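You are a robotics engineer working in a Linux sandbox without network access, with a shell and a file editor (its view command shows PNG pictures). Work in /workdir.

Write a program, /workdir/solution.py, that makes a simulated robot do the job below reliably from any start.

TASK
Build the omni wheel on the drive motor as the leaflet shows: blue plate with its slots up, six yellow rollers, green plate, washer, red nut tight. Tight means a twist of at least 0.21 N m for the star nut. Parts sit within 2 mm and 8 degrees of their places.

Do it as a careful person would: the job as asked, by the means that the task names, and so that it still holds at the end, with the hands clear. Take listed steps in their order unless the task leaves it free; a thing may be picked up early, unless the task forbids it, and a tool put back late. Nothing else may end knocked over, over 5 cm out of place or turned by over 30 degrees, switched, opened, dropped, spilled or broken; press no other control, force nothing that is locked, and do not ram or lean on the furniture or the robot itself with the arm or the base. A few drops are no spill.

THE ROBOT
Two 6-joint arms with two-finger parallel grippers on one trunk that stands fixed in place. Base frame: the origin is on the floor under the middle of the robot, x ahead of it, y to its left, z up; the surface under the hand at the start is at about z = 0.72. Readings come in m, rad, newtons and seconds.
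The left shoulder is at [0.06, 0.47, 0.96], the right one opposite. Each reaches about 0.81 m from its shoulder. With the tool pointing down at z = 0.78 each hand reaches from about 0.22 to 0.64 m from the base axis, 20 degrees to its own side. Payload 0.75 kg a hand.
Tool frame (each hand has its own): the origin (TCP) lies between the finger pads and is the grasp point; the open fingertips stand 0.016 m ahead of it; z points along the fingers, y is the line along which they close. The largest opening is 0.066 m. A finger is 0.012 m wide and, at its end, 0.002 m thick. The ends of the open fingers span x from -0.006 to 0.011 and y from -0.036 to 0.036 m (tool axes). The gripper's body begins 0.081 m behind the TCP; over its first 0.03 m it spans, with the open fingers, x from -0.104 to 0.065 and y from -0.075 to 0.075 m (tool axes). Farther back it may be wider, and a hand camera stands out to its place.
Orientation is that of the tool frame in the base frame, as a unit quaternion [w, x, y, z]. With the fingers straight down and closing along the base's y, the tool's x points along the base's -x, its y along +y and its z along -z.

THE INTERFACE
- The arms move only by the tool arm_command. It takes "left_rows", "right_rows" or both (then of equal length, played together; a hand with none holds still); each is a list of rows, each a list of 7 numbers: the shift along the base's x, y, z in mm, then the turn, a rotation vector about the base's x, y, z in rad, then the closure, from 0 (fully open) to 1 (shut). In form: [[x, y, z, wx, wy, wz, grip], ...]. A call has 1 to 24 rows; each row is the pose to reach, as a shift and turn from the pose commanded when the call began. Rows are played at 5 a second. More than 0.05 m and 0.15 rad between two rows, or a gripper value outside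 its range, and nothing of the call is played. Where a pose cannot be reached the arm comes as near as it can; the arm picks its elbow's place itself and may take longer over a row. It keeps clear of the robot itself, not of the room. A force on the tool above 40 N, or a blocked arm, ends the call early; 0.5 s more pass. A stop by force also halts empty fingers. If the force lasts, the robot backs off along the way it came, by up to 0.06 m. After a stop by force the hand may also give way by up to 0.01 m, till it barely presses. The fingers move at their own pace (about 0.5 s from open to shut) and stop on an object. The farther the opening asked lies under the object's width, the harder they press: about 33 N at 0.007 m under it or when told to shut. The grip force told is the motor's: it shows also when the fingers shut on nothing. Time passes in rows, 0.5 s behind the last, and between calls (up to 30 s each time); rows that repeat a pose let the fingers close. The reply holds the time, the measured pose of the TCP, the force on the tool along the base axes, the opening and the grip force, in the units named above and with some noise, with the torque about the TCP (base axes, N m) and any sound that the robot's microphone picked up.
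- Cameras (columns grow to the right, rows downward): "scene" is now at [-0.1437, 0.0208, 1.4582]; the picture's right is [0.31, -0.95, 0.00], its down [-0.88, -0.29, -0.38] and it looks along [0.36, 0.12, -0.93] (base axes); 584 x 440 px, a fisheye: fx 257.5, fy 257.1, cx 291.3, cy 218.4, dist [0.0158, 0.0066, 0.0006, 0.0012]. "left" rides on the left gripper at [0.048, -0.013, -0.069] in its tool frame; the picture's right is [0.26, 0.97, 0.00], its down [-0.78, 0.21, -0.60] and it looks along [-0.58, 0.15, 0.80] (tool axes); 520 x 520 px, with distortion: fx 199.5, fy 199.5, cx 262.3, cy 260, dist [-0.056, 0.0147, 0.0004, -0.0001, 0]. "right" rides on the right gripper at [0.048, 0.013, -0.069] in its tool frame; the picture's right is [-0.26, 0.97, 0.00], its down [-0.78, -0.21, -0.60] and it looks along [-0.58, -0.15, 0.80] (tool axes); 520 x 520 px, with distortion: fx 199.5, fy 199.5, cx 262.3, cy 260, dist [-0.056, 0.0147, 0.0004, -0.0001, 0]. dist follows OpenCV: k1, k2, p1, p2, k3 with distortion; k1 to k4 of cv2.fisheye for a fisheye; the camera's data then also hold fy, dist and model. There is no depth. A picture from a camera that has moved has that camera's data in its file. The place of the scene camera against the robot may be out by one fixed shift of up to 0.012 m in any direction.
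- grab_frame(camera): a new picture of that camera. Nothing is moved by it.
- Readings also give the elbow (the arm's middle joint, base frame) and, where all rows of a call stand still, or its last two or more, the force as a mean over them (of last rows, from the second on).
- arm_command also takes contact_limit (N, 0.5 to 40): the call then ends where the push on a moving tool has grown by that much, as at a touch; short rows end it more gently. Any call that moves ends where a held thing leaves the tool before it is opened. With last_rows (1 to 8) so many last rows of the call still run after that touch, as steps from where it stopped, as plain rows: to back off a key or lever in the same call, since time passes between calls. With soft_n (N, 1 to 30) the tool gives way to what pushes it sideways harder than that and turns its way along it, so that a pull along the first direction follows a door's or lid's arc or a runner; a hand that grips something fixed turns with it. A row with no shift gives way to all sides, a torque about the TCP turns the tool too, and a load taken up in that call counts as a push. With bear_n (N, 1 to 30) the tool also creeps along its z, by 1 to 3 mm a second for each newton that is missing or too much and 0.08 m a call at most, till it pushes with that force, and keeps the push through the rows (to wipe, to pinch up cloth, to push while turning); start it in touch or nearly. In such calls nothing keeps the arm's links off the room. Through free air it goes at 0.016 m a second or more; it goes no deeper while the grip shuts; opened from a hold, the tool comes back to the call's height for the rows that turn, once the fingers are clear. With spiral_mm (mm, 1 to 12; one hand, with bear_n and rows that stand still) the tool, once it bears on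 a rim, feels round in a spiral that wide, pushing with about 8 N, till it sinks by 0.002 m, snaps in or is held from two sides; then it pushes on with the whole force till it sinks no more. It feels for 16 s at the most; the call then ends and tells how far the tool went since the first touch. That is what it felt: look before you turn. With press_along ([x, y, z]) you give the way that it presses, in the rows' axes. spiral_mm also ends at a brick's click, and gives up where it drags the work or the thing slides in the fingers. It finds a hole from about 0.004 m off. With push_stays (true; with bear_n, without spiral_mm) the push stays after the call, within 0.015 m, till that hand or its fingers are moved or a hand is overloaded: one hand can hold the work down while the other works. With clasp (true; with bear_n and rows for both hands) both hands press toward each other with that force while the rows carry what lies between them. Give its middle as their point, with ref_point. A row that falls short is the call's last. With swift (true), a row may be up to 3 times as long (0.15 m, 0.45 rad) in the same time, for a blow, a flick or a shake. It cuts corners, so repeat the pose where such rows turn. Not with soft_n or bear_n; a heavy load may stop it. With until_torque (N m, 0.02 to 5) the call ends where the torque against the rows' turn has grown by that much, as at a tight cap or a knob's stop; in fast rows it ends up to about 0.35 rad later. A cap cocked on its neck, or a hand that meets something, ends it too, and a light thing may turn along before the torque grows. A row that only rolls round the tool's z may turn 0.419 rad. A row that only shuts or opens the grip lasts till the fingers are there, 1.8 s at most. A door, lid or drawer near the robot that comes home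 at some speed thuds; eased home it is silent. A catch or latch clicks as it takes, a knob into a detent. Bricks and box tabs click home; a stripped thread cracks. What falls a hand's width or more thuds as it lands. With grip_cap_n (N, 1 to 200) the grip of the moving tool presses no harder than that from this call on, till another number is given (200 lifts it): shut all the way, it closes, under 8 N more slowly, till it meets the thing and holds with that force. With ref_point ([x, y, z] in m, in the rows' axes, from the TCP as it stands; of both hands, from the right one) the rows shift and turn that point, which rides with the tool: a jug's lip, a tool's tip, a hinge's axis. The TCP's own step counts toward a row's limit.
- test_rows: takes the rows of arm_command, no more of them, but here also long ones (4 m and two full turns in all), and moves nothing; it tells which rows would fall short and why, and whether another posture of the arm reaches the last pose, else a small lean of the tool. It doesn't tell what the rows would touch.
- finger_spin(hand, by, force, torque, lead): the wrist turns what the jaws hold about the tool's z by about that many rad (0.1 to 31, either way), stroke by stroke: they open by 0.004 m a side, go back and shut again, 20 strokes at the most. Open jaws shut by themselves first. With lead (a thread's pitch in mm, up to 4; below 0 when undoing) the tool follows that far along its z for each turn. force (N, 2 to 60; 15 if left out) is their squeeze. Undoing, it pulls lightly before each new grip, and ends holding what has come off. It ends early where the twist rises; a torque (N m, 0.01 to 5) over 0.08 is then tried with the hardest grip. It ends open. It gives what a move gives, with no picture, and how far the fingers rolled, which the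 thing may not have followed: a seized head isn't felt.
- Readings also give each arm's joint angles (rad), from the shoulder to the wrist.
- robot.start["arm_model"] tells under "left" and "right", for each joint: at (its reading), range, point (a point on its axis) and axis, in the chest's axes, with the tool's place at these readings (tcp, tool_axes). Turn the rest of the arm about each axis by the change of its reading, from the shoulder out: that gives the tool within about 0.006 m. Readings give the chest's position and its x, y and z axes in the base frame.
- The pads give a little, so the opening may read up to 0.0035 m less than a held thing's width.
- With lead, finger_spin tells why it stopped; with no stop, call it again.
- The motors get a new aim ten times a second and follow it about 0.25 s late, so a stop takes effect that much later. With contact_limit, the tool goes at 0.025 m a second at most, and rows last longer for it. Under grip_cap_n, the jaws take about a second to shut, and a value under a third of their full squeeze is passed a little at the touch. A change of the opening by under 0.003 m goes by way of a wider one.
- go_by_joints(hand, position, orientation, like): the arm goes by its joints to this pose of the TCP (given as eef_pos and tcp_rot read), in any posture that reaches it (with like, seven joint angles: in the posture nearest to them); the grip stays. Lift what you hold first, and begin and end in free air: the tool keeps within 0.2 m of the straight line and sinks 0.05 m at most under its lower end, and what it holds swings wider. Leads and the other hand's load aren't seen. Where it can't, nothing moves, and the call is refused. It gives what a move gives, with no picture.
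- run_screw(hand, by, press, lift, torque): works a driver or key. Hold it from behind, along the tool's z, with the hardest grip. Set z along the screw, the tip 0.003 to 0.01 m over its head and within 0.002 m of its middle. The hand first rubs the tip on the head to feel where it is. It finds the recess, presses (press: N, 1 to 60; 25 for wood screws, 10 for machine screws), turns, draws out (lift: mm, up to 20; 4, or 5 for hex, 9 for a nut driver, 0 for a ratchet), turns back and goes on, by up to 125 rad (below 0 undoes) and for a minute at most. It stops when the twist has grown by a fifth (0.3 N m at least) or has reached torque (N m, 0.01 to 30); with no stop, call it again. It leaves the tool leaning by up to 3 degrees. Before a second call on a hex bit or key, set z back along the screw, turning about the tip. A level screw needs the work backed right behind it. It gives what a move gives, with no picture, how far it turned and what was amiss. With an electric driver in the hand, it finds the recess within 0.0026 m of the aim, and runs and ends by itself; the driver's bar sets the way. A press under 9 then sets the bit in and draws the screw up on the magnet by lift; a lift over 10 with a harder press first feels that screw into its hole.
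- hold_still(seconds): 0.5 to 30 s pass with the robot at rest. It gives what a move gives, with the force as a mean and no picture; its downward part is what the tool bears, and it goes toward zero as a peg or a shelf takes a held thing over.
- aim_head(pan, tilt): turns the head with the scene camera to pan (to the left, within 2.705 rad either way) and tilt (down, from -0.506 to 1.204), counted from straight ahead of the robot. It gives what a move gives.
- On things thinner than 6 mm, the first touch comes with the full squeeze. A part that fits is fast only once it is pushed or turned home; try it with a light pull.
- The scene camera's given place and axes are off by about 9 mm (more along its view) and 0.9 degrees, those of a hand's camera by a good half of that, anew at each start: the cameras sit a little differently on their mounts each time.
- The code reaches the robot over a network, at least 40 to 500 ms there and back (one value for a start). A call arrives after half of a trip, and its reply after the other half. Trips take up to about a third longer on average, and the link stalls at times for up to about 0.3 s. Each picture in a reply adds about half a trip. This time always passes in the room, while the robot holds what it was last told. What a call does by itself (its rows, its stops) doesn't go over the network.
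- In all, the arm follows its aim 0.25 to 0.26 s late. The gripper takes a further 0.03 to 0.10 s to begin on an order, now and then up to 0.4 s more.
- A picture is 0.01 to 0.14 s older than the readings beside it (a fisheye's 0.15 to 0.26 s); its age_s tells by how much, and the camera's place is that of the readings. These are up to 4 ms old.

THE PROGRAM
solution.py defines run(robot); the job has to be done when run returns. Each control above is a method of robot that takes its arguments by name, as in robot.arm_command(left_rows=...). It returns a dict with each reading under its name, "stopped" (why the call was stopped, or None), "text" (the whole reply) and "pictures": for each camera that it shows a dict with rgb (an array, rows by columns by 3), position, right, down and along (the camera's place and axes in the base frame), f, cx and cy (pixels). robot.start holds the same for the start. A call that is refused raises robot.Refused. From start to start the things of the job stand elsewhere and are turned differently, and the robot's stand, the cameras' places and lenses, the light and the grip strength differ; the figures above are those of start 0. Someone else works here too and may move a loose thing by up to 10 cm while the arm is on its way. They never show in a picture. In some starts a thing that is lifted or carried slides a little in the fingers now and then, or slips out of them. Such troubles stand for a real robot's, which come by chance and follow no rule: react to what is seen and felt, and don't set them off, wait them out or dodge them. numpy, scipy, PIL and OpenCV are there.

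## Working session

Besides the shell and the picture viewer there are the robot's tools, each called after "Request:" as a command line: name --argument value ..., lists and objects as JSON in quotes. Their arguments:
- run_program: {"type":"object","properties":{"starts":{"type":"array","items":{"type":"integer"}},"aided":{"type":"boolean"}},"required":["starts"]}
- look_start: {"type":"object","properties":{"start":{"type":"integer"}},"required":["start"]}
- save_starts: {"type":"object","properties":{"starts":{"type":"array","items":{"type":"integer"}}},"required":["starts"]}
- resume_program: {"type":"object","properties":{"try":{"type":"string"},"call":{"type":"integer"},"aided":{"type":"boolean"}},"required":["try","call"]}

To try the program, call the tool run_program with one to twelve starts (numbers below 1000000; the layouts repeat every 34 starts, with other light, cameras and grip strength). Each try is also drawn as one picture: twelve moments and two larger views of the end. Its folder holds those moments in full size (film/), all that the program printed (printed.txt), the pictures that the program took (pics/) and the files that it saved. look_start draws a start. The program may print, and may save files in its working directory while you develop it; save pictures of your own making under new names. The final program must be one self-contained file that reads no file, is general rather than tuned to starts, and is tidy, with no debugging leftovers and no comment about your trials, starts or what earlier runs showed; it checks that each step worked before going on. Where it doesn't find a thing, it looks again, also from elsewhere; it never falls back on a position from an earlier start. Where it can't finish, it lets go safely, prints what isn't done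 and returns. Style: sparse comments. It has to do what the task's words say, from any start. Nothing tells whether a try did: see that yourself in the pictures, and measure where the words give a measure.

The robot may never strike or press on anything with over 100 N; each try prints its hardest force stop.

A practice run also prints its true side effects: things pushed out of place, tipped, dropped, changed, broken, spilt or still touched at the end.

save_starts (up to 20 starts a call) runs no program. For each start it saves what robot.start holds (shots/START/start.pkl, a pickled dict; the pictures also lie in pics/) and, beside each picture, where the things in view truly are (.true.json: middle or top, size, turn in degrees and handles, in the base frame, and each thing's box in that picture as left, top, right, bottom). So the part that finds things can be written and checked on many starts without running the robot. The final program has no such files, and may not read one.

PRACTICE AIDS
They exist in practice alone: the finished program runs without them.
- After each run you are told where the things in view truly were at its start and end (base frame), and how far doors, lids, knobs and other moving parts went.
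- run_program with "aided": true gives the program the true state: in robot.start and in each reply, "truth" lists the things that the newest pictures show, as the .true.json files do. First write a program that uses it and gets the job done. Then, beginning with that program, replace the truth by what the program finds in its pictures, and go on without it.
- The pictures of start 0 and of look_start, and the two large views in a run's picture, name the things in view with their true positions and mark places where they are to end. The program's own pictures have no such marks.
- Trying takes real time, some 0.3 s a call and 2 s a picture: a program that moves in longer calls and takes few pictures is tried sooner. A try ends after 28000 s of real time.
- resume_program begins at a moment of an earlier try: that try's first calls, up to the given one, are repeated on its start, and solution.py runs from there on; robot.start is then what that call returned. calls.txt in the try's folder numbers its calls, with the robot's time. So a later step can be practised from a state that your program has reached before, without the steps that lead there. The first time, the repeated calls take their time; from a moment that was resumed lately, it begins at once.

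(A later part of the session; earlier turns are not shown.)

```bash
cd /workdir && cat src/e_arm.py
```

```text
# ---------------------------------------------------------------- arms

def rx(a):
    c, s = np.cos(a), np.sin(a)
    return np.array([[1.0, 0, 0], [0, c, -s], [0, s, c]])


def ry(a):
    c, s = np.cos(a), np.sin(a)
    return np.array([[c, 0, s], [0, 1.0, 0], [-s, 0, c]])


DOWN = np.diag([-1.0, 1.0, -1.0])
AHEAD = ry(np.pi / 2)


def facing(yaw, lean=0.0, side=0.0):
    """Fingers down, the camera looking along yaw; lean tips them that way, side to the left of it."""
    return rz(yaw) @ ry(-lean) @ rx(side) @ DOWN


class Chain:
    """Kinematics of one arm. The angles are signed as for the right arm."""

    def __init__(self, model, chest):
        points = np.array(model["point"])
        self.shoulder = points[1] + chest
        upper = points[3] - points[1]
        self.upper = np.linalg.norm(upper)
        self.fore = np.linalg.norm(points[5] - points[3])
        self.hand = np.linalg.norm(model["tcp"] - points[5])
        self.crook = np.arcsin(upper @ np.cross(model["axis"][1], UP) / self.upper) - model["at"][1]
        mirror = np.sign(model["axis"][0][2])
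        self.signs = np.array([mirror, 1, 1, mirror, 1, mirror])
        self.limits = np.array(model["range"])[[0, 1, 3, 4, 5, 6]]
        self.offset, self.stand, self.ahead = np.zeros(6), np.eye(3), AHEAD
        turned = self.fk(np.array(model["at"])[[0, 1, 3, 4, 5, 6]] * self.signs)[:3, :3]
        self.ahead = AHEAD @ rot(rotvec(turned.T @ np.transpose(model["tool_axes"])))

    def frames(self, q):
        """The tool's pose, and each joint's axis and a point on it."""
        q = q + self.offset
        A = self.stand @ rz(q[0])
        elbow = self.shoulder + self.upper * (A @ ry(q[1] + self.crook))[:, 2]
        B = A @ ry(q[1] + q[2] - np.pi / 2)
        wrist = elbow + self.fore * B[:, 0]
        C = B @ rx(q[3]) @ ry(q[4])
        T = pose(wrist + self.hand * C[:, 0], C @ rx(q[5]) @ self.ahead)
        return (T, np.array([A[:, 2], A[:, 1], A[:, 1], B[:, 0], C[:, 1], C[:, 0]]),
                np.array([self.shoulder, self.shoulder, elbow, wrist, wrist, wrist]))

    def fk(self, q):
        return self.frames(q)[0]

    def jacobian(self, q):
        T, axes, points = self.frames(q)
        return np.c_[np.cross(axes, T[:3, 3] - points), axes].T

    def sag(self, q):
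        """How far gravity pulls each joint from its aim."""
        T, axes, points = self.frames(q)
        weight = points[3] + np.array([[0], [0.25], [0.25], [1], [1], [0]]) * (T[:3, 3] - points[3])
        return (np.cross(weight - points, -UP) * axes).sum(1) * [0, 0.040, 0.030, 0.06, 0.022, 0]

    def ik(self, T):
        """Joint angles for a pose, elbow up and wrist bent down; None beyond the reach."""
        w = (T[:3, 3] - self.hand * T[:3, :3] @ self.ahead[0] - self.shoulder) @ self.stand
        far = np.linalg.norm(w)
        bend = (far ** 2 - self.upper ** 2 - self.fore ** 2) / (2 * self.upper * self.fore)
        if abs(bend) > 1:
            return None
        bend = np.arccos(bend)
        q0 = heading(w)
        q1 = (np.arctan2(np.hypot(w[0], w[1]), w[2]) - self.crook
              - np.arctan2(self.fore * np.sin(bend), self.upper + self.fore * np.cos(bend)))
        q2 = bend + self.crook
        M = (self.stand @ rz(q0) @ ry(q1 + q2 - np.pi / 2)).T @ T[:3, :3] @ self.ahead.T
        return np.array([q0, q1, q2, np.arctan2(M[1, 0], -M[2, 0]), np.arccos(np.clip(M[0, 0], -1, 1)),
                         np.arctan2(M[0, 1], M[0, 2])]) - self.offset

    def ease(self, q):
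        """Room in rad to the nearest limit, stretched elbow or straight wrist."""
        if q is None:
            return -1.0
        return min((q - self.limits[:, 0]).min(), (self.limits[:, 1] - q).min(), q[2] - self.crook - 0.2, q[4] - 0.2)


class Hopeless(Exception):
    """The job can't be finished."""


class Trouble(Exception):
    """A step didn't work out."""


class Interrupted(Trouble):
    """A move ended early."""


class Arm:
    """Moves one arm to a fraction of a millimetre by leading each joint through its friction.

    A joint sticks while its aim is within some play around it; the middle and the
    half width of that play are learnt from the moves."""

    WIDE = 0.066
    PLAY = np.array([4, 10.5, 8, 3, 1.5, 3]) * 1e-3

    def __init__(self, robot, name):
        self.robot, self.name = robot, name
        self.chain = Chain(robot.start["arm_model"][name], np.array(robot.start["chest position"]))
        self.play = np.r_[np.zeros(6), self.PLAY]
        self.doubt = np.diag(np.r_[np.full(6, 0.003), 0.3 * self.PLAY] ** 2)
        self.closure = 0.0
        self.read(robot.start)
        self.sent = self.q.copy()
        self.mount = inv(self.chain.fk(self.q)) @ View(robot.start["pictures"][name]).T
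        self.true = copy.deepcopy(self.chain)
        self.held = self.grip = None
        self.adrift = False
        self.knocks = 0

    def read(self, reply):
        q = np.array(reply[self.name + "_joint angles"])[[0, 1, 3, 4, 5, 6]] * self.chain.signs
        told = pose(reply[self.name + "_eef_pos"], Rotation.from_quat(np.roll(reply[self.name + "_tcp_rot"], -1)).as_matrix())
        trust = np.array([12, 12, 12, 1.5, 1.5, 1.5])
        J = trust[:, None] * self.chain.jacobian(q)
        self.q = q + np.linalg.solve(J.T @ J + np.eye(6), J.T @ (trust * gap(self.chain.fk(q), told)))
        self.opening = reply[self.name + "_opening"]
        self.squeeze = reply[self.name + "_grip_force"]
        self.reply = reply

    def tool(self):
        return self.true.fk(self.q)

    def middle(self, q):
        return self.play[:6] - self.chain.sag(q)

    def send(self, aims, **options):
        """Plays joint aims as rows."""
        poses = [self.chain.fk(self.sent)]
        for T in map(self.chain.fk, aims):
            d = gap(poses[-1], T)
            n = 1 + int(max(np.linalg.norm(d[:3]) / 0.048, np.linalg.norm(d[3:]) / 0.145))
            poses += [nudged(poses[-1], d * (i + 1) / n) for i in range(n)]
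        for i in range(0, len(poses) - 1, 24):
            rows = np.array([gap(poses[i], T) for T in poses[i + 1:i + 25]])
            self.play_rows(rows, **options)
        self.sent = np.array(aims[-1])

    def play_rows(self, rows, **options):
        rows = np.round(rows * [1e3, 1e3, 1e3, 1, 1, 1], 7)
        rows = np.c_[rows, np.full(len(rows), self.closure)]
        self.read(self.robot.arm_command(**{self.name + "_rows": rows.tolist()}, **options))
        if rows[:, 3:6].any():
            # The tool's commanded turn is met only to a few thousandths of a radian, anew each time.
            spread = 0.003 * np.linalg.pinv(self.chain.jacobian(self.q), 0.01)[:, 3:]
            self.doubt[:6, :6] += spread @ spread.T
        short = "out of reach" in self.reply["text"]
        if self.reply["stopped"] or short:
            self.sent, self.adrift = self.q + short * self.middle(self.q), True
            if "force" in (self.reply["stopped"] or ""):
                self.knocks += 1
                if self.knocks % 3 == 0:
                    raise Hopeless("a hand keeps running into something")
            raise Interrupted(self.reply["stopped"] or "out of reach")

    def pin(self, q):
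        """Goes to nearby angles by the robot's own joint move, which pins down the commanded pose."""
        aim = q + self.middle(q)
        T = self.chain.fk(aim)
        x, y, z, w = Rotation.from_matrix(T[:3, :3]).as_quat().tolist()
        try:
            self.read(self.robot.go_by_joints(hand=self.name, position=T[:3, 3].tolist(), orientation=[w, x, y, z],
                                              like=list(self.reply[self.name + "_joint angles"])))
            self.sent = aim
        except self.robot.Refused:
            L("pin refused")
        self.adrift = False
        self.doubt[:6, :6] += np.eye(6) * 0.002 ** 2

    def confirm(self, q, within):
        """Makes sure that the arm has come to about these angles."""
        if np.linalg.norm(gap(self.chain.fk(q), self.chain.fk(self.q)) * [1, 1, 1, 0.2, 0.2, 0.2]) > within:
            self.adrift = True
            raise Interrupted("the arm is held up")

    def learn(self, before, way):
        """Takes in where the joints came to rest, having last been led this way."""
        travel = np.abs(self.q - before)
        drift = 0.0002 + 0.004 * min(travel.max(), 0.5)
        self.doubt += drift ** 2 * np.diag(np.r_[0.3, 1, 1, 0.3, 0.3, 0.3, np.full(6, 0.05)])
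        for j in range(6):
            slack = self.sent[j] - self.q[j] - self.middle(self.q)[j]
            if abs(slack) > self.play[6 + j]:
                side = np.sign(slack)
            elif way[j] and ((self.q[j] - before[j]) * way[j] > 0.0015 or travel[j] > 0.03):
                side = way[j]
            else:
                continue
            h = np.eye(12)[j] + side * np.eye(12)[6 + j]
            gain = self.doubt @ h / (h @ self.doubt @ h + 0.0009 ** 2)
            self.play += gain * (slack - side * self.play[6 + j])
            self.play = np.r_[np.clip(self.play[:6], -0.012, 0.012), np.clip(self.play[6:], 0.3 * self.PLAY, 2 * self.PLAY)]
            self.doubt -= np.outer(gain, h @ self.doubt)

    def follow(self, path, free=True, settle=0, **options):
        """Takes the joints through these angles; free says that nothing is touched on the way."""
        if self.adrift:
            self.pin(self.q)
        before, last, way, aims = self.q, self.q, np.zeros(6), []
        for q in path:
            way = np.where(np.abs(q - last) > 2e-4, np.sign(q - last), way)
            if not aims:
                aims.append(last + self.middle(last) + self.play[6:] * way)
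            aims.append(q + self.middle(q) + self.play[6:] * way)
            last = q
        self.send(aims + aims[-1:] * settle, **options)
        L("follow", self, path[-1])
        if free:
            self.confirm(path[-1], 14 * MM)
            self.learn(before, way)

    def angles(self, T):
        q = self.true.ik(T)
        if self.chain.ease(q) < -0.1:
            raise Interrupted("out of reach")
        return q

    def glide(self, *poses, pace=0.008, turn=0.06, free=True, **options):
        """Goes along straight lines through these true poses of the tool."""
        path = []
        for A, B in zip((self.tool(),) + poses, poses):
            d = gap(A, B)
            n = 1 + int(max(np.linalg.norm(d[:3]) / pace, np.linalg.norm(d[3:]) / turn))
            path += [self.angles(nudged(A, d * (i + 1) / n)) for i in range(n)]
        self.follow(path, free, **options)

    def slide(self, goal, point, lax=0.06, free=True):
        """Takes a point of the tool to the goal without commanding a turn, which is the most exact way.

        The higher lax is, the greater a miss is put up with rather than turning a joint back."""
        if self.adrift:
            self.pin(self.q)
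        step, start = goal - apply(self.tool(), point), self.chain.fk(self.sent)
        aim = self.chain.ik(shifted(start, step))
        if aim is None:
            raise Interrupted("out of reach")
        q = self.q + aim - self.sent
        end = self.true.fk(q)
        J = lever(end[:3, 3], apply(end, point)) @ self.true.jacobian(q)
        miss = np.r_[apply(end, point) - goal, 0, 0, 0]
        per_shift = np.linalg.inv(self.chain.jacobian(aim))[:, :3]
        slack, load = aim - self.q - self.middle(q), self.sent - self.q - self.middle(self.q)
        low, high = np.minimum(-self.play[6:], load), np.maximum(self.play[6:], load)
        grid, extra = np.mgrid[-1:1:21j, -1:1:21j, -1:1:21j].reshape(3, -1).T * [2.5, 8, 5] @ rz(q[0]).T * MM, 0
        for scale in (1, 0.2, 0.04):
            extras = extra + scale * grid
            pull = slack + extras @ per_shift.T
            moved = pull - np.clip(pull, low, high)
            off = (miss + (self.q + moved - q) @ J.T) * [1, 1, 0.5, 0.02, 0.02, 0.02]
            best = np.argmin((off ** 2).sum(1) + ((lax * extras) ** 2).sum(1))
            extra = extras[best]
        aim, before = self.chain.ik(shifted(start, step + extra)), self.q
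        if aim is None:
            raise Interrupted("out of reach")
        n = 1 + int(np.linalg.norm(step) / 0.004)
        self.play_rows(np.outer(np.minimum(np.arange(1, n + 2) / n, 1), np.r_[step + extra, 0, 0, 0]))
        self.sent = aim
        L("slide", self, before, moved[best], step, extra, apply(self.tool(), point) - goal)
        if free:
            self.confirm(before + moved[best], 5 * MM)
            self.learn(before, np.sign(moved[best]))

    def slant(self, T):
        """The drift per height of a descent to T that leaves the most room for correcting it.

        Neither the shoulder nor the elbow should have to turn back on the way."""
        q = self.angles(T)
        rates = np.linalg.inv(self.true.jacobian(q))[1:3, :3]
        outward = flat(q[0])
        bounds = (rates @ UP) / (rates @ outward)
        drift = (max([-0.3, *bounds[bounds < 0]]) + min([0.3, *bounds[bounds >= 0]])) / 2
        return -outward * np.clip(drift, -0.12, 0.12)

    def land(self, aim, point, gate, look, within):
        """Comes down till a point of the tool is where it would be at the pose aim().

        From gate mm above it, look() may still change the aim."""
        def above(up):
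            return shifted(aim(), MM * (up * UP + min(up, 10) * self.slant(aim())))

        def miss(up):
            return gap(self.tool() @ pose(point), above(up) @ pose(point))

        for attempt in range(5):
            self.glide(above(gate + 14), above(gate + 6), pace=0.0045)
            self.slide(apply(above(gate), point), point, 0.15)
            look()
            L("gate", mmdeg(miss(gate)))
            if np.linalg.norm(miss(gate)[:2]) > 3 * MM or np.linalg.norm(miss(gate)[3:]) > 0.035:
                continue
            self.slide(apply(above(0.4 * gate), point), point, 0.12)
            for lax in (0.07, 0.04, 0.04):
                self.slide(apply(aim(), point), point, lax)
                if np.linalg.norm(miss(0)[:3] * [1, 1, 0.4]) < within * (1 + attempt / 3):
                    L("landed", mmdeg(miss(0)))
                    return
        raise Interrupted("the arm doesn't come to its aim")

    def wiggle(self):
        """Rubs the tool round in a widening circle and to and fro about the vertical, by the wrist alone."""
        a = np.arange(1, 23) * np.pi / 4
        radius = np.interp(a, [0, 12, 16, 18], [1.5, 4.5, 4.5, 1]) * MM
        moves = np.c_[radius * np.cos(a), radius * np.sin(a), 10 * radius * np.sin(0.7 * a)]
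        turns = moves @ np.linalg.pinv(self.chain.jacobian(self.q)[[0, 1, 5], 3:], 0.02).T
        self.send([self.sent + np.r_[0, 0, 0, turn] for turn in turns] + [self.sent])

    def rest(self):
        self.read(self.robot.hold_still(seconds=0.5))

    def relax(self):
        """Stops pushing on whatever the tool touches."""
        self.follow([self.q], False)

    def divide(self, a, b, step):
        """Joint angles from a to b, a row apart."""
        poses = [self.chain.fk(q) for q in np.linspace(a, b, 9)]
        rate = max(max(np.linalg.norm(d[:3]) / step, np.linalg.norm(d[3:]) / min(4 * step, 0.12))
                   for d in map(gap, poses, poses[1:]))
        return list(np.linspace(a, b, 2 + int(8 * rate))[1:])

    def jaws(self, width, **options):
        closure = float(np.clip(1 - width / self.WIDE, 0, 1))
        if closure != self.closure:
            self.closure = closure
            self.play_rows(np.zeros((2, 6)), **options)
```

```bash
cd /workdir && sed -n 825,895p runs/022_start9/log.txt | cut -c1-190; echo ======; grep -n "washer" runs/022_start30/log.txt | head -40 | cut -c1-190
```

```text
 525   978   follow l err [0.5, 1.6, -0.7, 0.1, 0.0, 0.5] half [4.2, 11.3, 9.5, 2.8, 2.9, 5.1] bend 1.53
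 526      fit#212 roller pic 526 share 0.94 n 13 odd 6 blur 3.0 d [8.9, -1.4, 1.0, -1.2, 8.3, -3.9]
 526      fit#213 washer pic 526 share 0.00 n 0 odd 0 blur 3.2 d [0.0, 0.0, 0.0, 0.0, 0.0, 0.0]
 526      fit#214 washer pic 526 share 0.39 n 5 odd 12 blur 2.3 d [-12.0, 12.7, -25.2, -0.2, -0.2, 0.1]
 526      fit#215 washer pic 526 share 0.00 n 0 odd 0 blur 3.3 d [0.0, 0.0, 0.0, 0.0, 0.0, 0.0]
 526      fit#216 washer pic 526 share 0.71 n 10 odd 0 blur 2.4 d [-0.7, 0.4, -5.4, -0.4, -0.1, -0.0]
 527   983   follow l err [-1.4, 0.7, 1.3, 0.1, 0.2, -0.1] half [3.8, 11.1, 9.5, 2.9, 2.9, 5.1] bend 1.09
 528      fit#217 nut pic 528 share 1.00 n 44 odd 1 blur 1.4 d [-0.1, 2.0, -0.4, 0.1, 0.0, 0.4]
 528      fit#218 washer pic 528 share 0.87 n 16 odd 1 blur 2.4 d [-0.6, -0.8, -16.5, -0.5, -0.2, 0.1]
 528   983 spotted washer@[425.5, -65.3, 749.8] yaw -0.2 tilt 0.1 | err [-12.5, 7.7, 8.8] yaw 0.0 tilt 0
 528   983 choose [[4.9]]
 528   983 plan left washer@[425.5, -65.3, 749.8] yaw -0.2 tilt 0.1 | err [-12.5, 7.7, 8.8] yaw 0.0 tilt 0 5 0
 530   990   follow l err [0.8, 3.0, 0.4, -0.2, 0.1, 0.3] half [3.5, 11.4, 9.3, 2.8, 3.0, 5.1] bend 0.89
 531      fit#219 washer pic 531 share 0.82 n 33 odd 2 blur 3.8 d [2.4, -0.2, 5.4, -0.1, 0.5, 0.6]
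 531   990 seen washer@[429.9, -67.4, 746.9] yaw 0.0 tilt 0.3 | err [-8.1, 5.6, 5.9] yaw 0.0 tilt 0
 532   992   follow l err [-0.0, 3.4, -3.4, 0.6, 0.1, 0.2] half [2.5, 11.6, 10.9, 2.8, 3.0, 5.1] bend 0.84
 533      fit#220 washer pic 533 share 0.79 n 33 odd 0 blur 3.4 d [-0.0, -0.3, 0.3, -0.5, 0.4, 0.6]
 533      fit#221 washer pic 533 share 0.80 n 34 odd 0 blur 7.4 d [0.0, -0.4, 0.6, -0.7, 0.3, 1.1]
 533   992 seen washer@[429.8, -67.4, 746.6] yaw 0.1 tilt 0.4 | err [-8.2, 5.6, 5.6] yaw -0.0 tilt 0
 534   995   follow l err [-1.5, -0.2, -2.6, 0.7, 0.2, -0.2] half [3.0, 11.5, 11.2, 2.9, 2.8, 4.8] bend 0.83
 535   996   slide [1.8, -0.4, -3.4] extra [2.1, 1.8, -1.3] err [-1.8, -0.7, -1.5] | q-pred [-3.3, 2.6, -0.0, 2.4, -0.4, -11.1] pred [3, 11, -10, -7, -3, 12]
 536      fit#222 washer pic 536 share 0.66 n 29 odd 2 blur 1.1 d [-0.0, -0.9, 0.9, -0.5, -0.2, 0.1]
 536      fit#223 washer pic 536 share 0.66 n 29 odd 0 blur 7.9 d [-0.0, -1.0, 0.9, -0.4, -0.4, 0.3]
 536   996 seen washer@[430.0, -67.9, 745.5] yaw -0.1 tilt 0.4 | err [-8.0, 5.1, 4.5] yaw 0.0 tilt 0
 536   996 gate [2.0, 0.3, 0.3, -0.8, -0.5, -0.0]
 537   998   slide [2.3, -0.1, -3.5] extra [-0.0, 0.3, -1.0] err [-0.7, 0.5, -1.3] | q-pred [-0.0, 0.1, 4.7, -2.5, -3.8, 3.9] pred [3, 12, -11, -4, -2, 6]
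 538   999   slide [0.8, -0.7, -1.2] extra [-0.2, 0.2, -0.2] err [-0.4, 0.3, -0.8] | q-pred [-0.2, 0.3, 1.8, -0.1, -0.7, -0.2] pred [0, 6, -7, 0, 0, 0]
 538   999 landed [0.4, -0.3, 0.8, -0.8, -0.5, 0.1]
 539  1000   slide [0.4, -0.3, -1.2] extra [-0.0, 0.0, -0.2] err [0.0, -0.4, 0.3] | q-pred [-0.4, -0.0, -0.6, 0.4, -0.7, -0.6] pred [0, 4, -4, 0, 0, 0]
 540  1002 closed 0.0001 25.9
 541  1003 trouble the grip on the washer failed
 543  1006   follow l err [-1.3, 2.0, -7.3, 0.6, 0.2, -0.2] half [3.7, 11.4, 11.4, 2.8, 3.0, 5.2] bend 0.81
 543  1006 checkpoint
 543  1006 choose [[7.0]]
 543  1006 plan left washer@[430.0, -67.9, 745.5] yaw -0.1 tilt 0.4 | err [-8.0, 5.1, 4.5] yaw 0.0 tilt 0 6 0
 544  1010   follow l err [-0.5, 2.5, -7.8, 0.2, 0.2, 0.1] half [3.7, 11.4, 11.4, 2.8, 3.0, 5.2] bend 0.93
 545      fit#224 washer pic 545 share 0.37 n 15 odd 5 blur 4.1 d [3.2, 2.5, 0.8, 0.6, 0.2, -0.1]
 545      fit#225 washer pic 545 share 0.37 n 16 odd 2 blur 8.0 d [5.3, 3.5, -1.2, 1.3, 1.0, 0.4]
 545  1010 trouble the washer is no longer where it was
 546  1011 checkpoint
 547  1016   follow l err [-2.4, 1.5, 3.3, 0.6, -0.4, 0.3] half [3.5, 13.9, 11.0, 2.9, 2.9, 5.1] bend 2.03
 548  1021   follow r err [1.9, -2.9, -6.4, -0.2, -0.1, 0.0] half [5.8, 9.7, 8.3, 6.0, 2.8, 5.4] bend 1.10
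 549      fit#226 nut pic 549 share 1.00 n 34 odd 1 blur 1.6 d [1.9, 1.5, 1.2, 0.4, -0.6, -0.1]
 549      fit#227 washer pic 549 share 0.97 n 25 odd 0 blur 3.3 d [0.1, -0.5, 1.9, -0.2, 0.3, 0.2]
 549  1021 spotted washer@[462.1, -75.5, 731.1] yaw 0.0 tilt 0.1 | err [-5.9, 3.5, 0.1] yaw -0.0 tilt 0
 549  1021 choose [[6.9]]
 549  1021 plan left washer@[462.1, -75.5, 731.1] yaw 0.0 tilt 0.1 | err [-5.9, 3.5, 0.1] yaw -0.0 tilt 0 6 0
 550  1028   follow r err [-2.3, 1.5, 1.5, 0.5, -0.1, 0.0] half [6.9, 7.9, 9.1, 5.6, 3.0, 5.5] bend 2.04
 552  1035   follow l err [-2.8, 1.4, -8.6, 0.4, 0.5, -0.6] half [3.5, 13.1, 10.8, 2.9, 3.0, 4.5] bend 0.78
 553      fit#228 washer pic 553 share 0.81 n 35 odd 2 blur 8.7 d [-0.6, 2.5, -2.0, -1.8, 0.7, -0.8]
 553  1035 seen washer@[461.2, -75.0, 733.4] yaw 1.1 tilt 0.7 | err [-6.8, 4.0, 2.4] yaw -0.0 tilt 0
 554  1037   follow l err [0.6, 3.6, -7.3, 0.7, 0.2, -0.1] half [3.2, 10.8, 10.6, 3.1, 2.9, 4.6] bend 0.81
 555      fit#229 washer pic 555 share 0.78 n 34 odd 1 blur 3.7 d [0.1, 1.0, -1.5, -0.7, -0.3, 0.4]
 555      fit#230 washer pic 555 share 0.77 n 33 odd 0 blur 7.8 d [0.1, 0.8, -1.0, -1.0, -0.8, 0.7]
 555  1037 seen washer@[460.7, -74.2, 734.5] yaw 0.8 tilt 0.6 | err [-7.3, 4.8, 3.5] yaw 0.0 tilt 0
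 556  1039   follow l err [1.0, 1.9, -1.0, 0.3, -0.0, 0.3] half [3.5, 13.9, 10.6, 2.9, 3.0, 4.6] bend 0.82
 557      fit#231 washer pic 557 share 0.81 n 35 odd 0 blur 3.6 d [-0.2, -0.1, 0.0, -0.7, 0.1, 0.3]
 557  1039 seen washer@[460.3, -74.1, 734.4] yaw 0.8 tilt 0.6 | err [-7.7, 4.9, 3.4] yaw 0.0 tilt 0
 558  1042   follow l err [0.0, -1.9, 5.5, -0.6, -0.3, 0.0] half [3.7, 13.9, 10.5, 3.7, 3.0, 4.6] bend 0.82
 559  1043   slide [0.1, 1.7, -11.6] extra [4.5, 3.0, -0.4] err [-1.2, -2.6, 3.9] | q-pred [-3.0, -4.8, -1.7, -3.3, 1.4, -3.3] pred [5, 20, 0, -27, -15, 35]
 560      fit#232 washer pic 560 share 0.73 n 32 odd 1 blur 1.1 d [0.1, -0.5, 0.7, -0.0, -0.3, -0.5]
 560      fit#233 washer pic 560 share 0.72 n 31 odd 0 blur 7.9 d [0.1, -0.5, 0.7, 0.8, -0.9, -1.1]
 560  1043 seen washer@[460.5, -74.2, 733.7] yaw 0.7 tilt 0.4 | err [-7.5, 4.8, 2.7] yaw -0.0 tilt 0
 560  1043 gate [1.5, 2.4, -4.5, 0.9, 0.5, 0.4]
 561  1046   slide [1.7, 2.1, -8.3] extra [0.1, 0.0, -0.1] err [0.8, -3.0, 4.9] | q-pred [-1.4, -2.8, -8.4, -1.6, 2.2, -0.9] pred [5, 15, -1, -13, -13, 18]
 561  1046 trouble the arm is held up
 561  1046 Traceback (most recent call last):
  File "solution.py", line 2342, in run
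    r.job=Job(r); main(r.job)
                  ~~~~^^^^^^^
  File "solution.py", line 2347, in main
======
36:  23      fit#18 washer pic 23 share 0.00 n 0 odd 0 blur 3.7 d [0.0, 0.0, 0.0, 0.0, 0.0, 0.0]
37:  23      fit#19 washer pic 23 share 0.00 n 0 odd 0 blur 4.0 d [0.0, 0.0, 0.0, 0.0, 0.0, 0.0]
38:  23      fit#20 washer pic 23 share 0.00 n 0 odd 0 blur 4.2 d [0.0, 0.0, 0.0, 0.0, 0.0, 0.0]
39:  23      fit#21 washer pic 23 share 0.57 n 11 odd 2 blur 3.8 d [-4.6, -0.0, 0.7, 0.1, 0.2, -0.2]
43:  25      fit#24 washer pic 25 share 0.45 n 10 odd 0 blur 2.9 d [-3.7, 2.7, -10.2, -0.1, -0.2, 0.4]
44:  25      fit#25 washer pic 25 share 0.42 n 9 odd 0 blur 2.8 d [0.0, 0.8, -0.5, 0.1, -0.2, 0.3]
45:  25      fit#26 washer pic 25 share 0.46 n 9 odd 0 blur 2.7 d [-0.9, -1.0, 2.7, 0.5, 0.1, 0.1]
46:  25      fit#27 washer pic 25 share 0.00 n 0 odd 0 blur 3.3 d [0.0, 0.0, 0.0, 0.0, 0.0, 0.0]
552: 323      fit#166 washer pic 323 share 0.00 n 0 odd 0 blur 3.5 d [0.0, 0.0, 0.0, 0.0, 0.0, 0.0]
553: 323      fit#167 washer pic 323 share 0.00 n 0 odd 0 blur 3.7 d [0.0, 0.0, 0.0, 0.0, 0.0, 0.0]
554: 323      fit#168 washer pic 323 share 0.82 n 39 odd 2 blur 2.8 d [17.4, 13.6, -16.0, -0.6, -0.3, -0.8]
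555: 323   623 spotted washer@[425.5, -0.9, 755.6] yaw 0.2 tilt 0.2
557: 323   623 plan left washer@[425.5, -0.9, 755.6] yaw 0.2 tilt 0.2 0 0
559: 327      fit#169 washer pic 327 share 0.01 n 0 odd 2 blur 9.7 d [-5.6, 5.4, -4.6, 0.1, 0.0, -0.0]
560: 327      fit#170 washer pic 327 share 0.73 n 32 odd 15 blur 11.4 d [21.6, -7.5, -1.6, -4.3, -3.9, -0.6]
561: 327   637 seen washer@[426.6, -23.8, 752.6] yaw -0.1 tilt 0.3 | err [30.6, 88.2, 11.6] yaw 0.0 tilt 0
563: 329      fit#171 washer pic 329 share 0.66 n 30 odd 4 blur 2.4 d [2.5, 0.2, -3.9, -0.2, 0.1, -0.8]
564: 329      fit#172 washer pic 329 share 0.66 n 30 odd 1 blur 6.5 d [2.4, 0.2, -3.2, -3.2, -4.8, -2.2]
565: 329   639 seen washer@[427.0, -26.2, 755.2] yaw 0.6 tilt 0.1 | err [31.0, 85.8, 14.2] yaw 0.0 tilt 0
567: 333      fit#173 washer pic 333 share 0.66 n 29 odd 2 blur 2.6 d [1.4, -0.8, -3.2, -0.1, 0.1, 0.1]
568: 333      fit#174 washer pic 333 share 0.66 n 29 odd 1 blur 6.5 d [1.4, -0.8, -3.1, -1.0, 0.9, 0.8]
569: 333   652 seen washer@[427.0, -28.0, 756.5] yaw 0.6 tilt 0.1 | err [31.0, 84.0, 15.5] yaw -0.0 tilt 0
572: 336      fit#175 washer pic 336 share 0.65 n 36 odd 6 blur 0.8 d [-0.3, -1.5, 3.3, -0.5, 0.1, 0.2]
573: 336      fit#176 washer pic 336 share 0.74 n 40 odd 2 blur 7.8 d [-0.7, -2.0, 5.1, -2.8, -5.0, -2.3]
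574: 336   656 seen washer@[427.7, -28.6, 754.2] yaw 0.4 tilt 0.1 | err [31.7, 83.4, 13.2] yaw 0.0 tilt 0
581: 341   662 trouble the grip on the washer failed
585: 343   665 plan left washer@[427.7, -28.6, 754.2] yaw 0.4 tilt 0.1 | err [31.7, 83.4, 13.2] yaw 0.0 tilt 0 4 0
587: 346      fit#177 washer pic 346 share 0.18 n 9 odd 5 blur 4.0 d [1.5, -5.4, -0.0, 0.1, -0.1, 0.1]
588: 346      fit#178 washer pic 346 share 0.59 n 30 odd 8 blur 7.8 d [0.3, -11.2, -5.5, 5.4, -0.6, 0.3]
589: 346   674 trouble the washer is no longer where it was
595: 350      fit#180 washer pic 350 share 0.86 n 43 odd 1 blur 4.0 d [1.6, 3.6, -4.4, 0.1, -3.4, 1.7]
596: 350   685 spotted washer@[396.2, -109.4, 746.7] yaw -3.6 tilt 0.2 | err [0.2, 2.6, 5.7] yaw -0.0 tilt 0
598: 350   685 plan left washer@[396.2, -109.4, 746.7] yaw -3.6 tilt 0.2 | err [0.2, 2.6, 5.7] yaw -0.0 tilt 0 6 0
601: 353      fit#181 washer pic 353 share 0.83 n 40 odd 3 blur 6.8 d [4.5, -3.1, 0.3, -0.1, 0.4, 0.5]
602: 353   698 seen washer@[397.7, -107.9, 744.3] yaw -3.5 tilt 0.2 | err [1.7, 4.1, 3.3] yaw -0.0 tilt 0
604: 355      fit#182 washer pic 355 share 0.90 n 43 odd 0 blur 3.6 d [0.3, 0.0, -0.4, -0.0, 0.2, 0.5]
605: 355   700 seen washer@[397.7, -107.6, 744.4] yaw -3.6 tilt 0.3 | err [1.7, 4.4, 3.4] yaw 0.0 tilt 0
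607: 357      fit#183 washer pic 357 share 0.89 n 43 odd 0 blur 3.4 d [0.1, 0.5, -0.6, 0.1, 0.3, 0.3]
608: 357   702 seen washer@[397.7, -107.4, 745.0] yaw -3.4 tilt 0.3 | err [1.7, 4.6, 4.0] yaw 0.0 tilt 0
611: 360      fit#184 washer pic 360 share 0.69 n 33 odd 3 blur 1.2 d [0.2, -1.5, 2.4, 0.3, -0.2, 0.0]
```

```bash
cd /workdir && cat src/h_gauge.py
```

```text
# ---------------------------------------------------------------- where things truly are

class Thing:
    """A part at pose T: in the base frame, or in the tool's frame of the arm that holds it."""

    def __init__(self, kind, T):
        self.kind, self.T, self.holder = kind, T, None

    def place(self):
        return self.holder.tool() @ self.T if self.holder else self.T


def tilt_motor(view, fit, others, prior):
    """Tries a fit of the motor at other tilts, for its base may match while its shaft doesn't."""
    def worth(fit):
        d = gap(prior[0], fit.T)
        shaft = fit_shape(view, SHAFT, fit.T, None, others, (fit.T, 1e14 * np.eye(6)), (2,))
        return fit.share + 0.25 * shaft.share - 0.003 * d @ prior[1] @ d

    tilts = np.vstack([ring(tilt * DEG, n) for tilt, n in ((1.3, 6), (2.6, 10), (4, 12), (5.5, 14))])
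    for _ in range(3):
        starts = [slide_outline(view, MOTOR.shape, fit.T @ pose(R=rot([*tilt, 0])), None, others, 4) for tilt in tilts]
        starts = sorted(starts, key=lambda start: -start[0])[:8]
        best = max((fit_shape(view, MOTOR.shape, T, None, others, prior, (4, 3, 2, 2)) for _, T in starts), key=worth)
        if worth(best) < worth(fit) + 0.01:
            break
        fit = best
    return fit


class Gauge:
    """A Kalman filter over the poses of things and the errors of the arms.

    An arm's errors are its joints' offsets, its camera's mount and its stand."""

    ERRORS = np.array([12, 8, 8, 45, 30, 45] + [5, 5, 5, 7, 7, 7] + [4, 4, 2, 5, 5, 1]) * 1e-3
    WANDER = np.array([1, 1.5, 1.5, 2, 2, 2]) * 1e-3

    def __init__(self, arms):
        self.arms, self.things = list(arms), []
        self.P = np.diag(np.tile(self.ERRORS, len(self.arms)) ** 2)
        self.lens = {arm.name: arm.mount for arm in self.arms}
        self.seen_at = {arm.name: arm.q for arm in self.arms}

    def slot(self, thing):
        first = 18 * len(self.arms) + 6 * self.things.index(thing)
        return slice(first, first + 6)

    def forget(self, thing):
        if thing in self.things:
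            keep = np.delete(np.arange(len(self.P)), self.slot(thing))
            self.P = self.P[np.ix_(keep, keep)]
            self.things.remove(thing)

    def expect(self, thing, spread, along=np.zeros(3)):
        """Starts a thing afresh, with these standard deviations in mm and mrad, and one more along a line."""
        self.forget(thing)
        self.things.append(thing)
        self.P = np.pad(self.P, (0, 6))
        self.P[-6:-3, -6:-3] = np.outer(along, along)
        self.loosen(thing, spread)

    def loosen(self, thing, spread):
        self.P[self.slot(thing), self.slot(thing)] += np.diag((np.array(spread) * 1e-3) ** 2)

    def distrust(self, arm):
        first = 18 * self.arms.index(arm)
        self.P[first:first + 18, first:first + 18] += np.diag((0.4 * self.ERRORS) ** 2)

    def tie(self, thing, other, spread):
        """Starts a thing afresh that sits on another."""
        self.expect(thing, spread)
        J = np.eye(len(self.P))
        J[self.slot(thing), self.slot(other)] = lever(other.T[:3, 3], thing.T[:3, 3])
        self.P = J @ self.P @ J.T

    def camera(self, arm):
        return arm.tool() @ self.lens[arm.name]

    def take(self, arm, picture):
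        view = View(picture)
        first = 18 * self.arms.index(arm)
        travel = np.abs(arm.q - self.seen_at[arm.name]).max()
        self.P[first:first + 6, first:first + 6] += np.diag(self.WANDER ** 2 * min(travel, 1.0) + 1e-4 ** 2)
        self.seen_at[arm.name] = arm.q
        view.arm, view.T = arm, self.camera(arm)
        view.fingers = fingers(arm.opening)
        return view

    def predict(self, arm, thing):
        """A thing's pose in the camera's frame, and its Jacobian; no thing means the fingers."""
        tool, axes, points = arm.true.frames(arm.q)
        camera = tool @ self.lens[arm.name]
        place = thing.place() if thing else tool
        at, first = place[:3, 3], 18 * self.arms.index(arm)
        from_tool = np.kron(np.eye(2), tool[:3, :3])
        J = np.zeros((6, len(self.P)))
        J[:, first + 6:first + 12] = -lever(camera[:3, 3], at) @ from_tool
        if thing and thing.holder:
            J[:, self.slot(thing)] = from_tool
        elif thing:
            J[:, self.slot(thing)] = np.eye(6)
            J[:, first:first + 6] = -np.c_[np.cross(axes, at - points), axes].T
            J[:, first + 12:first + 18] = -lever(points[0], at)
        return inv(camera) @ place, np.kron(np.eye(2), camera[:3, :3].T) @ J

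    def update(self, J, info, pull):
        gain = self.P @ J.T @ np.linalg.inv(np.eye(len(J)) + info @ J @ self.P @ J.T)
        step = gain @ pull
        self.P -= gain @ info @ J @ self.P
        self.P = (self.P + self.P.T) / 2
        for arm, d in zip(self.arms, step[:18 * len(self.arms)].reshape(-1, 18)):
            arm.true.offset = arm.true.offset + d[:6]
            self.lens[arm.name] = nudged(self.lens[arm.name], d[6:12])
            arm.true.shoulder = arm.true.shoulder + d[12:15]
            arm.true.stand = rot(d[15:]) @ arm.true.stand
        for thing in self.things:
            thing.T = nudged(thing.T, step[self.slot(thing)])

    def level(self, thing):
        """Takes a thing that is nearly level to be level, and one that seems sunk into the table to lie on it."""
        rows = np.eye(len(self.P))[self.slot(thing)]
        axes = thing.T[:3, :1 if thing.kind is ROLLER else 2].T
        if np.abs(axes[:, 2]).max() < 0.17:
            self.update(np.cross(axes, UP) @ rows[3:], np.eye(len(axes)) / 0.015 ** 2, -axes[:, 2] / 0.015 ** 2)
        sunk = TABLE - 1.5 * MM + thing.kind.rest - thing.T[2, 3]
        if sunk > 2 * MM:
            self.update(rows[2:3], np.eye(1) / (1.5 * MM) ** 2, np.array([sunk]) / (1.5 * MM) ** 2)

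    def in_the_way(self, view, thing):
        """Shapes that may hide a thing, with their poses in the camera's frame."""
        back = inv(self.camera(view.arm))
        near = [t for t in self.things if t is not thing and (
            t.holder is view.arm or np.linalg.norm(t.place()[:2, 3] - thing.place()[:2, 3]) < 0.12)]
        return [(view.fingers, inv(self.lens[view.arm.name]))] + [(t.kind.shape, back @ t.place()) for t in near]

    def in_sight(self, view, thing, margin=40):
        """The share of a thing's outline that nothing known hides."""
        T, shape = self.predict(view.arm, thing)[0], thing.kind.shape
        if T[2, 3] < 0.02 or np.linalg.norm(T[:3, 3]) > 0.34 - margin * MM or not view.inside(view.project(T[:3, 3]), margin):
            return 0.0
        return len(outline(view, shape, T, self.in_the_way(view, thing))[0]) / max(len(outline(view, shape, T)[0]), 1)

    def shows(self, view, thing):
        """Whether the picture has a thing's colour where it should be; None if that place is hidden."""
        X = apply(self.predict(view.arm, thing)[0], 0.6 * thing.kind.shape.points[::5])
        uv, far = view.project(X), np.linalg.norm(X, axis=1)
        seen = view.inside(uv) & (X[:, 2] > 0.02)
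        for shape, T in self.in_the_way(view, thing):
            seen &= shape.reach_from_camera(T, unit(X)) > far - 0.4 * thing.kind.radius
        if seen.mean() < 0.3:
            return None
        return bool((view.sample(view.colour(thing.kind.colour), uv[seen]) > 0.3).mean() > 0.45)

    def match(self, view, thing, turns=np.zeros((1, 3)), askew=False):
        """Fits a thing, or the fingers, around where it is expected, without taking the result in.

        turns are the rotations by which the thing may differ from that; askew is for the motor as seen
        by an arm whose errors aren't known yet."""
        T, J = self.predict(view.arm, thing)
        far = np.linalg.norm(T[:3, 3])
        shape, colour = (thing.kind.shape, thing.kind.colour) if thing else (view.fingers, None)
        others = self.in_the_way(view, thing) if thing else ()
        # What no picture tells better: the edges' bias, above all along the line of sight.
        bias = max(0.004, 0.35 * far / view.f[0] / shape.size)
        floor = np.diag([(0.0006 * far) ** 2] * 3 + [(0.7 * bias) ** 2] * 3)
        floor[:3, :3] += bias ** 2 * np.outer(T[:3, 3], T[:3, 3])
        spread = J @ self.P @ J.T + floor
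        across = np.eye(3) - np.outer(T[:3, 3], T[:3, 3]) / far ** 2
        blur = np.sqrt(np.linalg.eigvalsh(across @ spread[:3, :3] @ across)[-1]) * view.f[0] / far
        starts, spans = [(T, T)], (3, 2, 2)
        if thing is None and blur > 1:
            starts, spans = [(start, T) for start in shift_dark_shape(view, shape, T)], (4, 3, 3, 2, 2)
        elif blur > 1 or len(turns) > 1:
            turned = [nudged(T, np.r_[0, 0, 0, turn @ view.T[:3, :3]]) for turn in turns]
            skews = np.zeros((1, 3))
            if askew and blur > 3:
                skews = 1.2 * (np.indices((4, 4, 4)).reshape(3, -1).T - 1.5) @ np.linalg.cholesky(spread[3:, 3:]).T
            tries = [(*slide_outline(view, shape, nudged(t, np.r_[0, 0, 0, skew]), colour, others, min(3 * blur + 1, 45)), t)
                     for t in turned for skew in skews]
            starts = [t[1:] for t in sorted(tries, key=lambda t: -t[0])[:3 + len(tries) // 14]]
            spans = (5, 4, 3, 2, 2)
        firm = np.linalg.inv(spread)
        fit, centre = max(((fit_shape(view, shape, start, colour, others, (centre, firm), spans), centre)
                           for start, centre in starts), key=lambda f: f[0].share * min(f[0].count, 10))
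        if askew:
            fit = tilt_motor(view, fit, others, (centre, firm))
        if shape is MOTOR.shape:
            # Its long edges shine, so that each is off as a whole.
            fit.info = fit.info / 4
        d = gap(centre, fit.T)
        soften = np.linalg.inv(np.eye(6) + fit.info @ floor)
        fit.J, fit.turn, fit.odd = J, np.linalg.solve(T, centre), d @ firm @ d
        fit.info, fit.pull = soften @ fit.info, soften @ (fit.info + firm) @ d
        L("fit", view, thing, fit, d, blur)
        if fit.count < 7 or fit.odd > 40:
            fit.share = 0.0
        return fit

    def accept(self, view, thing, fit):
        if thing:
            thing.T = thing.T @ fit.turn
        self.update(fit.J, fit.info, fit.pull)
        view.T = self.camera(view.arm)

    def measure(self, view, thing, share=0.55, **options):
        """Looks for a thing where it is expected; says whether it was found there."""
        fit = self.match(view, thing, **options)
        if fit.share >= share:
            self.accept(view, thing, fit)
        return fit.share >= share

    def find_fingers(self, views, share):
        """Takes in where a camera sees its own fingers, from the picture that shows them best."""
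        fit, view = max(((self.match(view, None), view) for view in views), key=lambda f: f[0].share)
        if fit.share >= share:
            self.accept(view, None, fit)
        return fit.share >= share

    def track(self, view, thing):
        """The same for a thing that may have shifted."""
        self.loosen(thing, [0.3, 0.3, 0.3, 10, 10, 10])
        fit, steady = self.match(view, thing), self.P.copy()
        if fit.share < 0.8:
            self.loosen(thing, [4, 4, 4, 120, 120, 120])
            pivots = np.outer(np.arange(-3, 4) * 0.2, view.arm.tool()[:3, 1])
            if thing.holder and not view.arm.grip.final:
                pivots = np.vstack([pivots, np.outer([-0.5, -0.25, 0.25, 0.5], UP)])
            moved = self.match(view, thing, pivots if thing.holder else thing.kind.turns)
            if moved.share > max(fit.share + 0.17, 0.62):
                self.accept(view, thing, moved)
                return True
            self.P = steady
        if fit.share > 0.45:
            self.accept(view, thing, fit)
        return fit.share > 0.45
```

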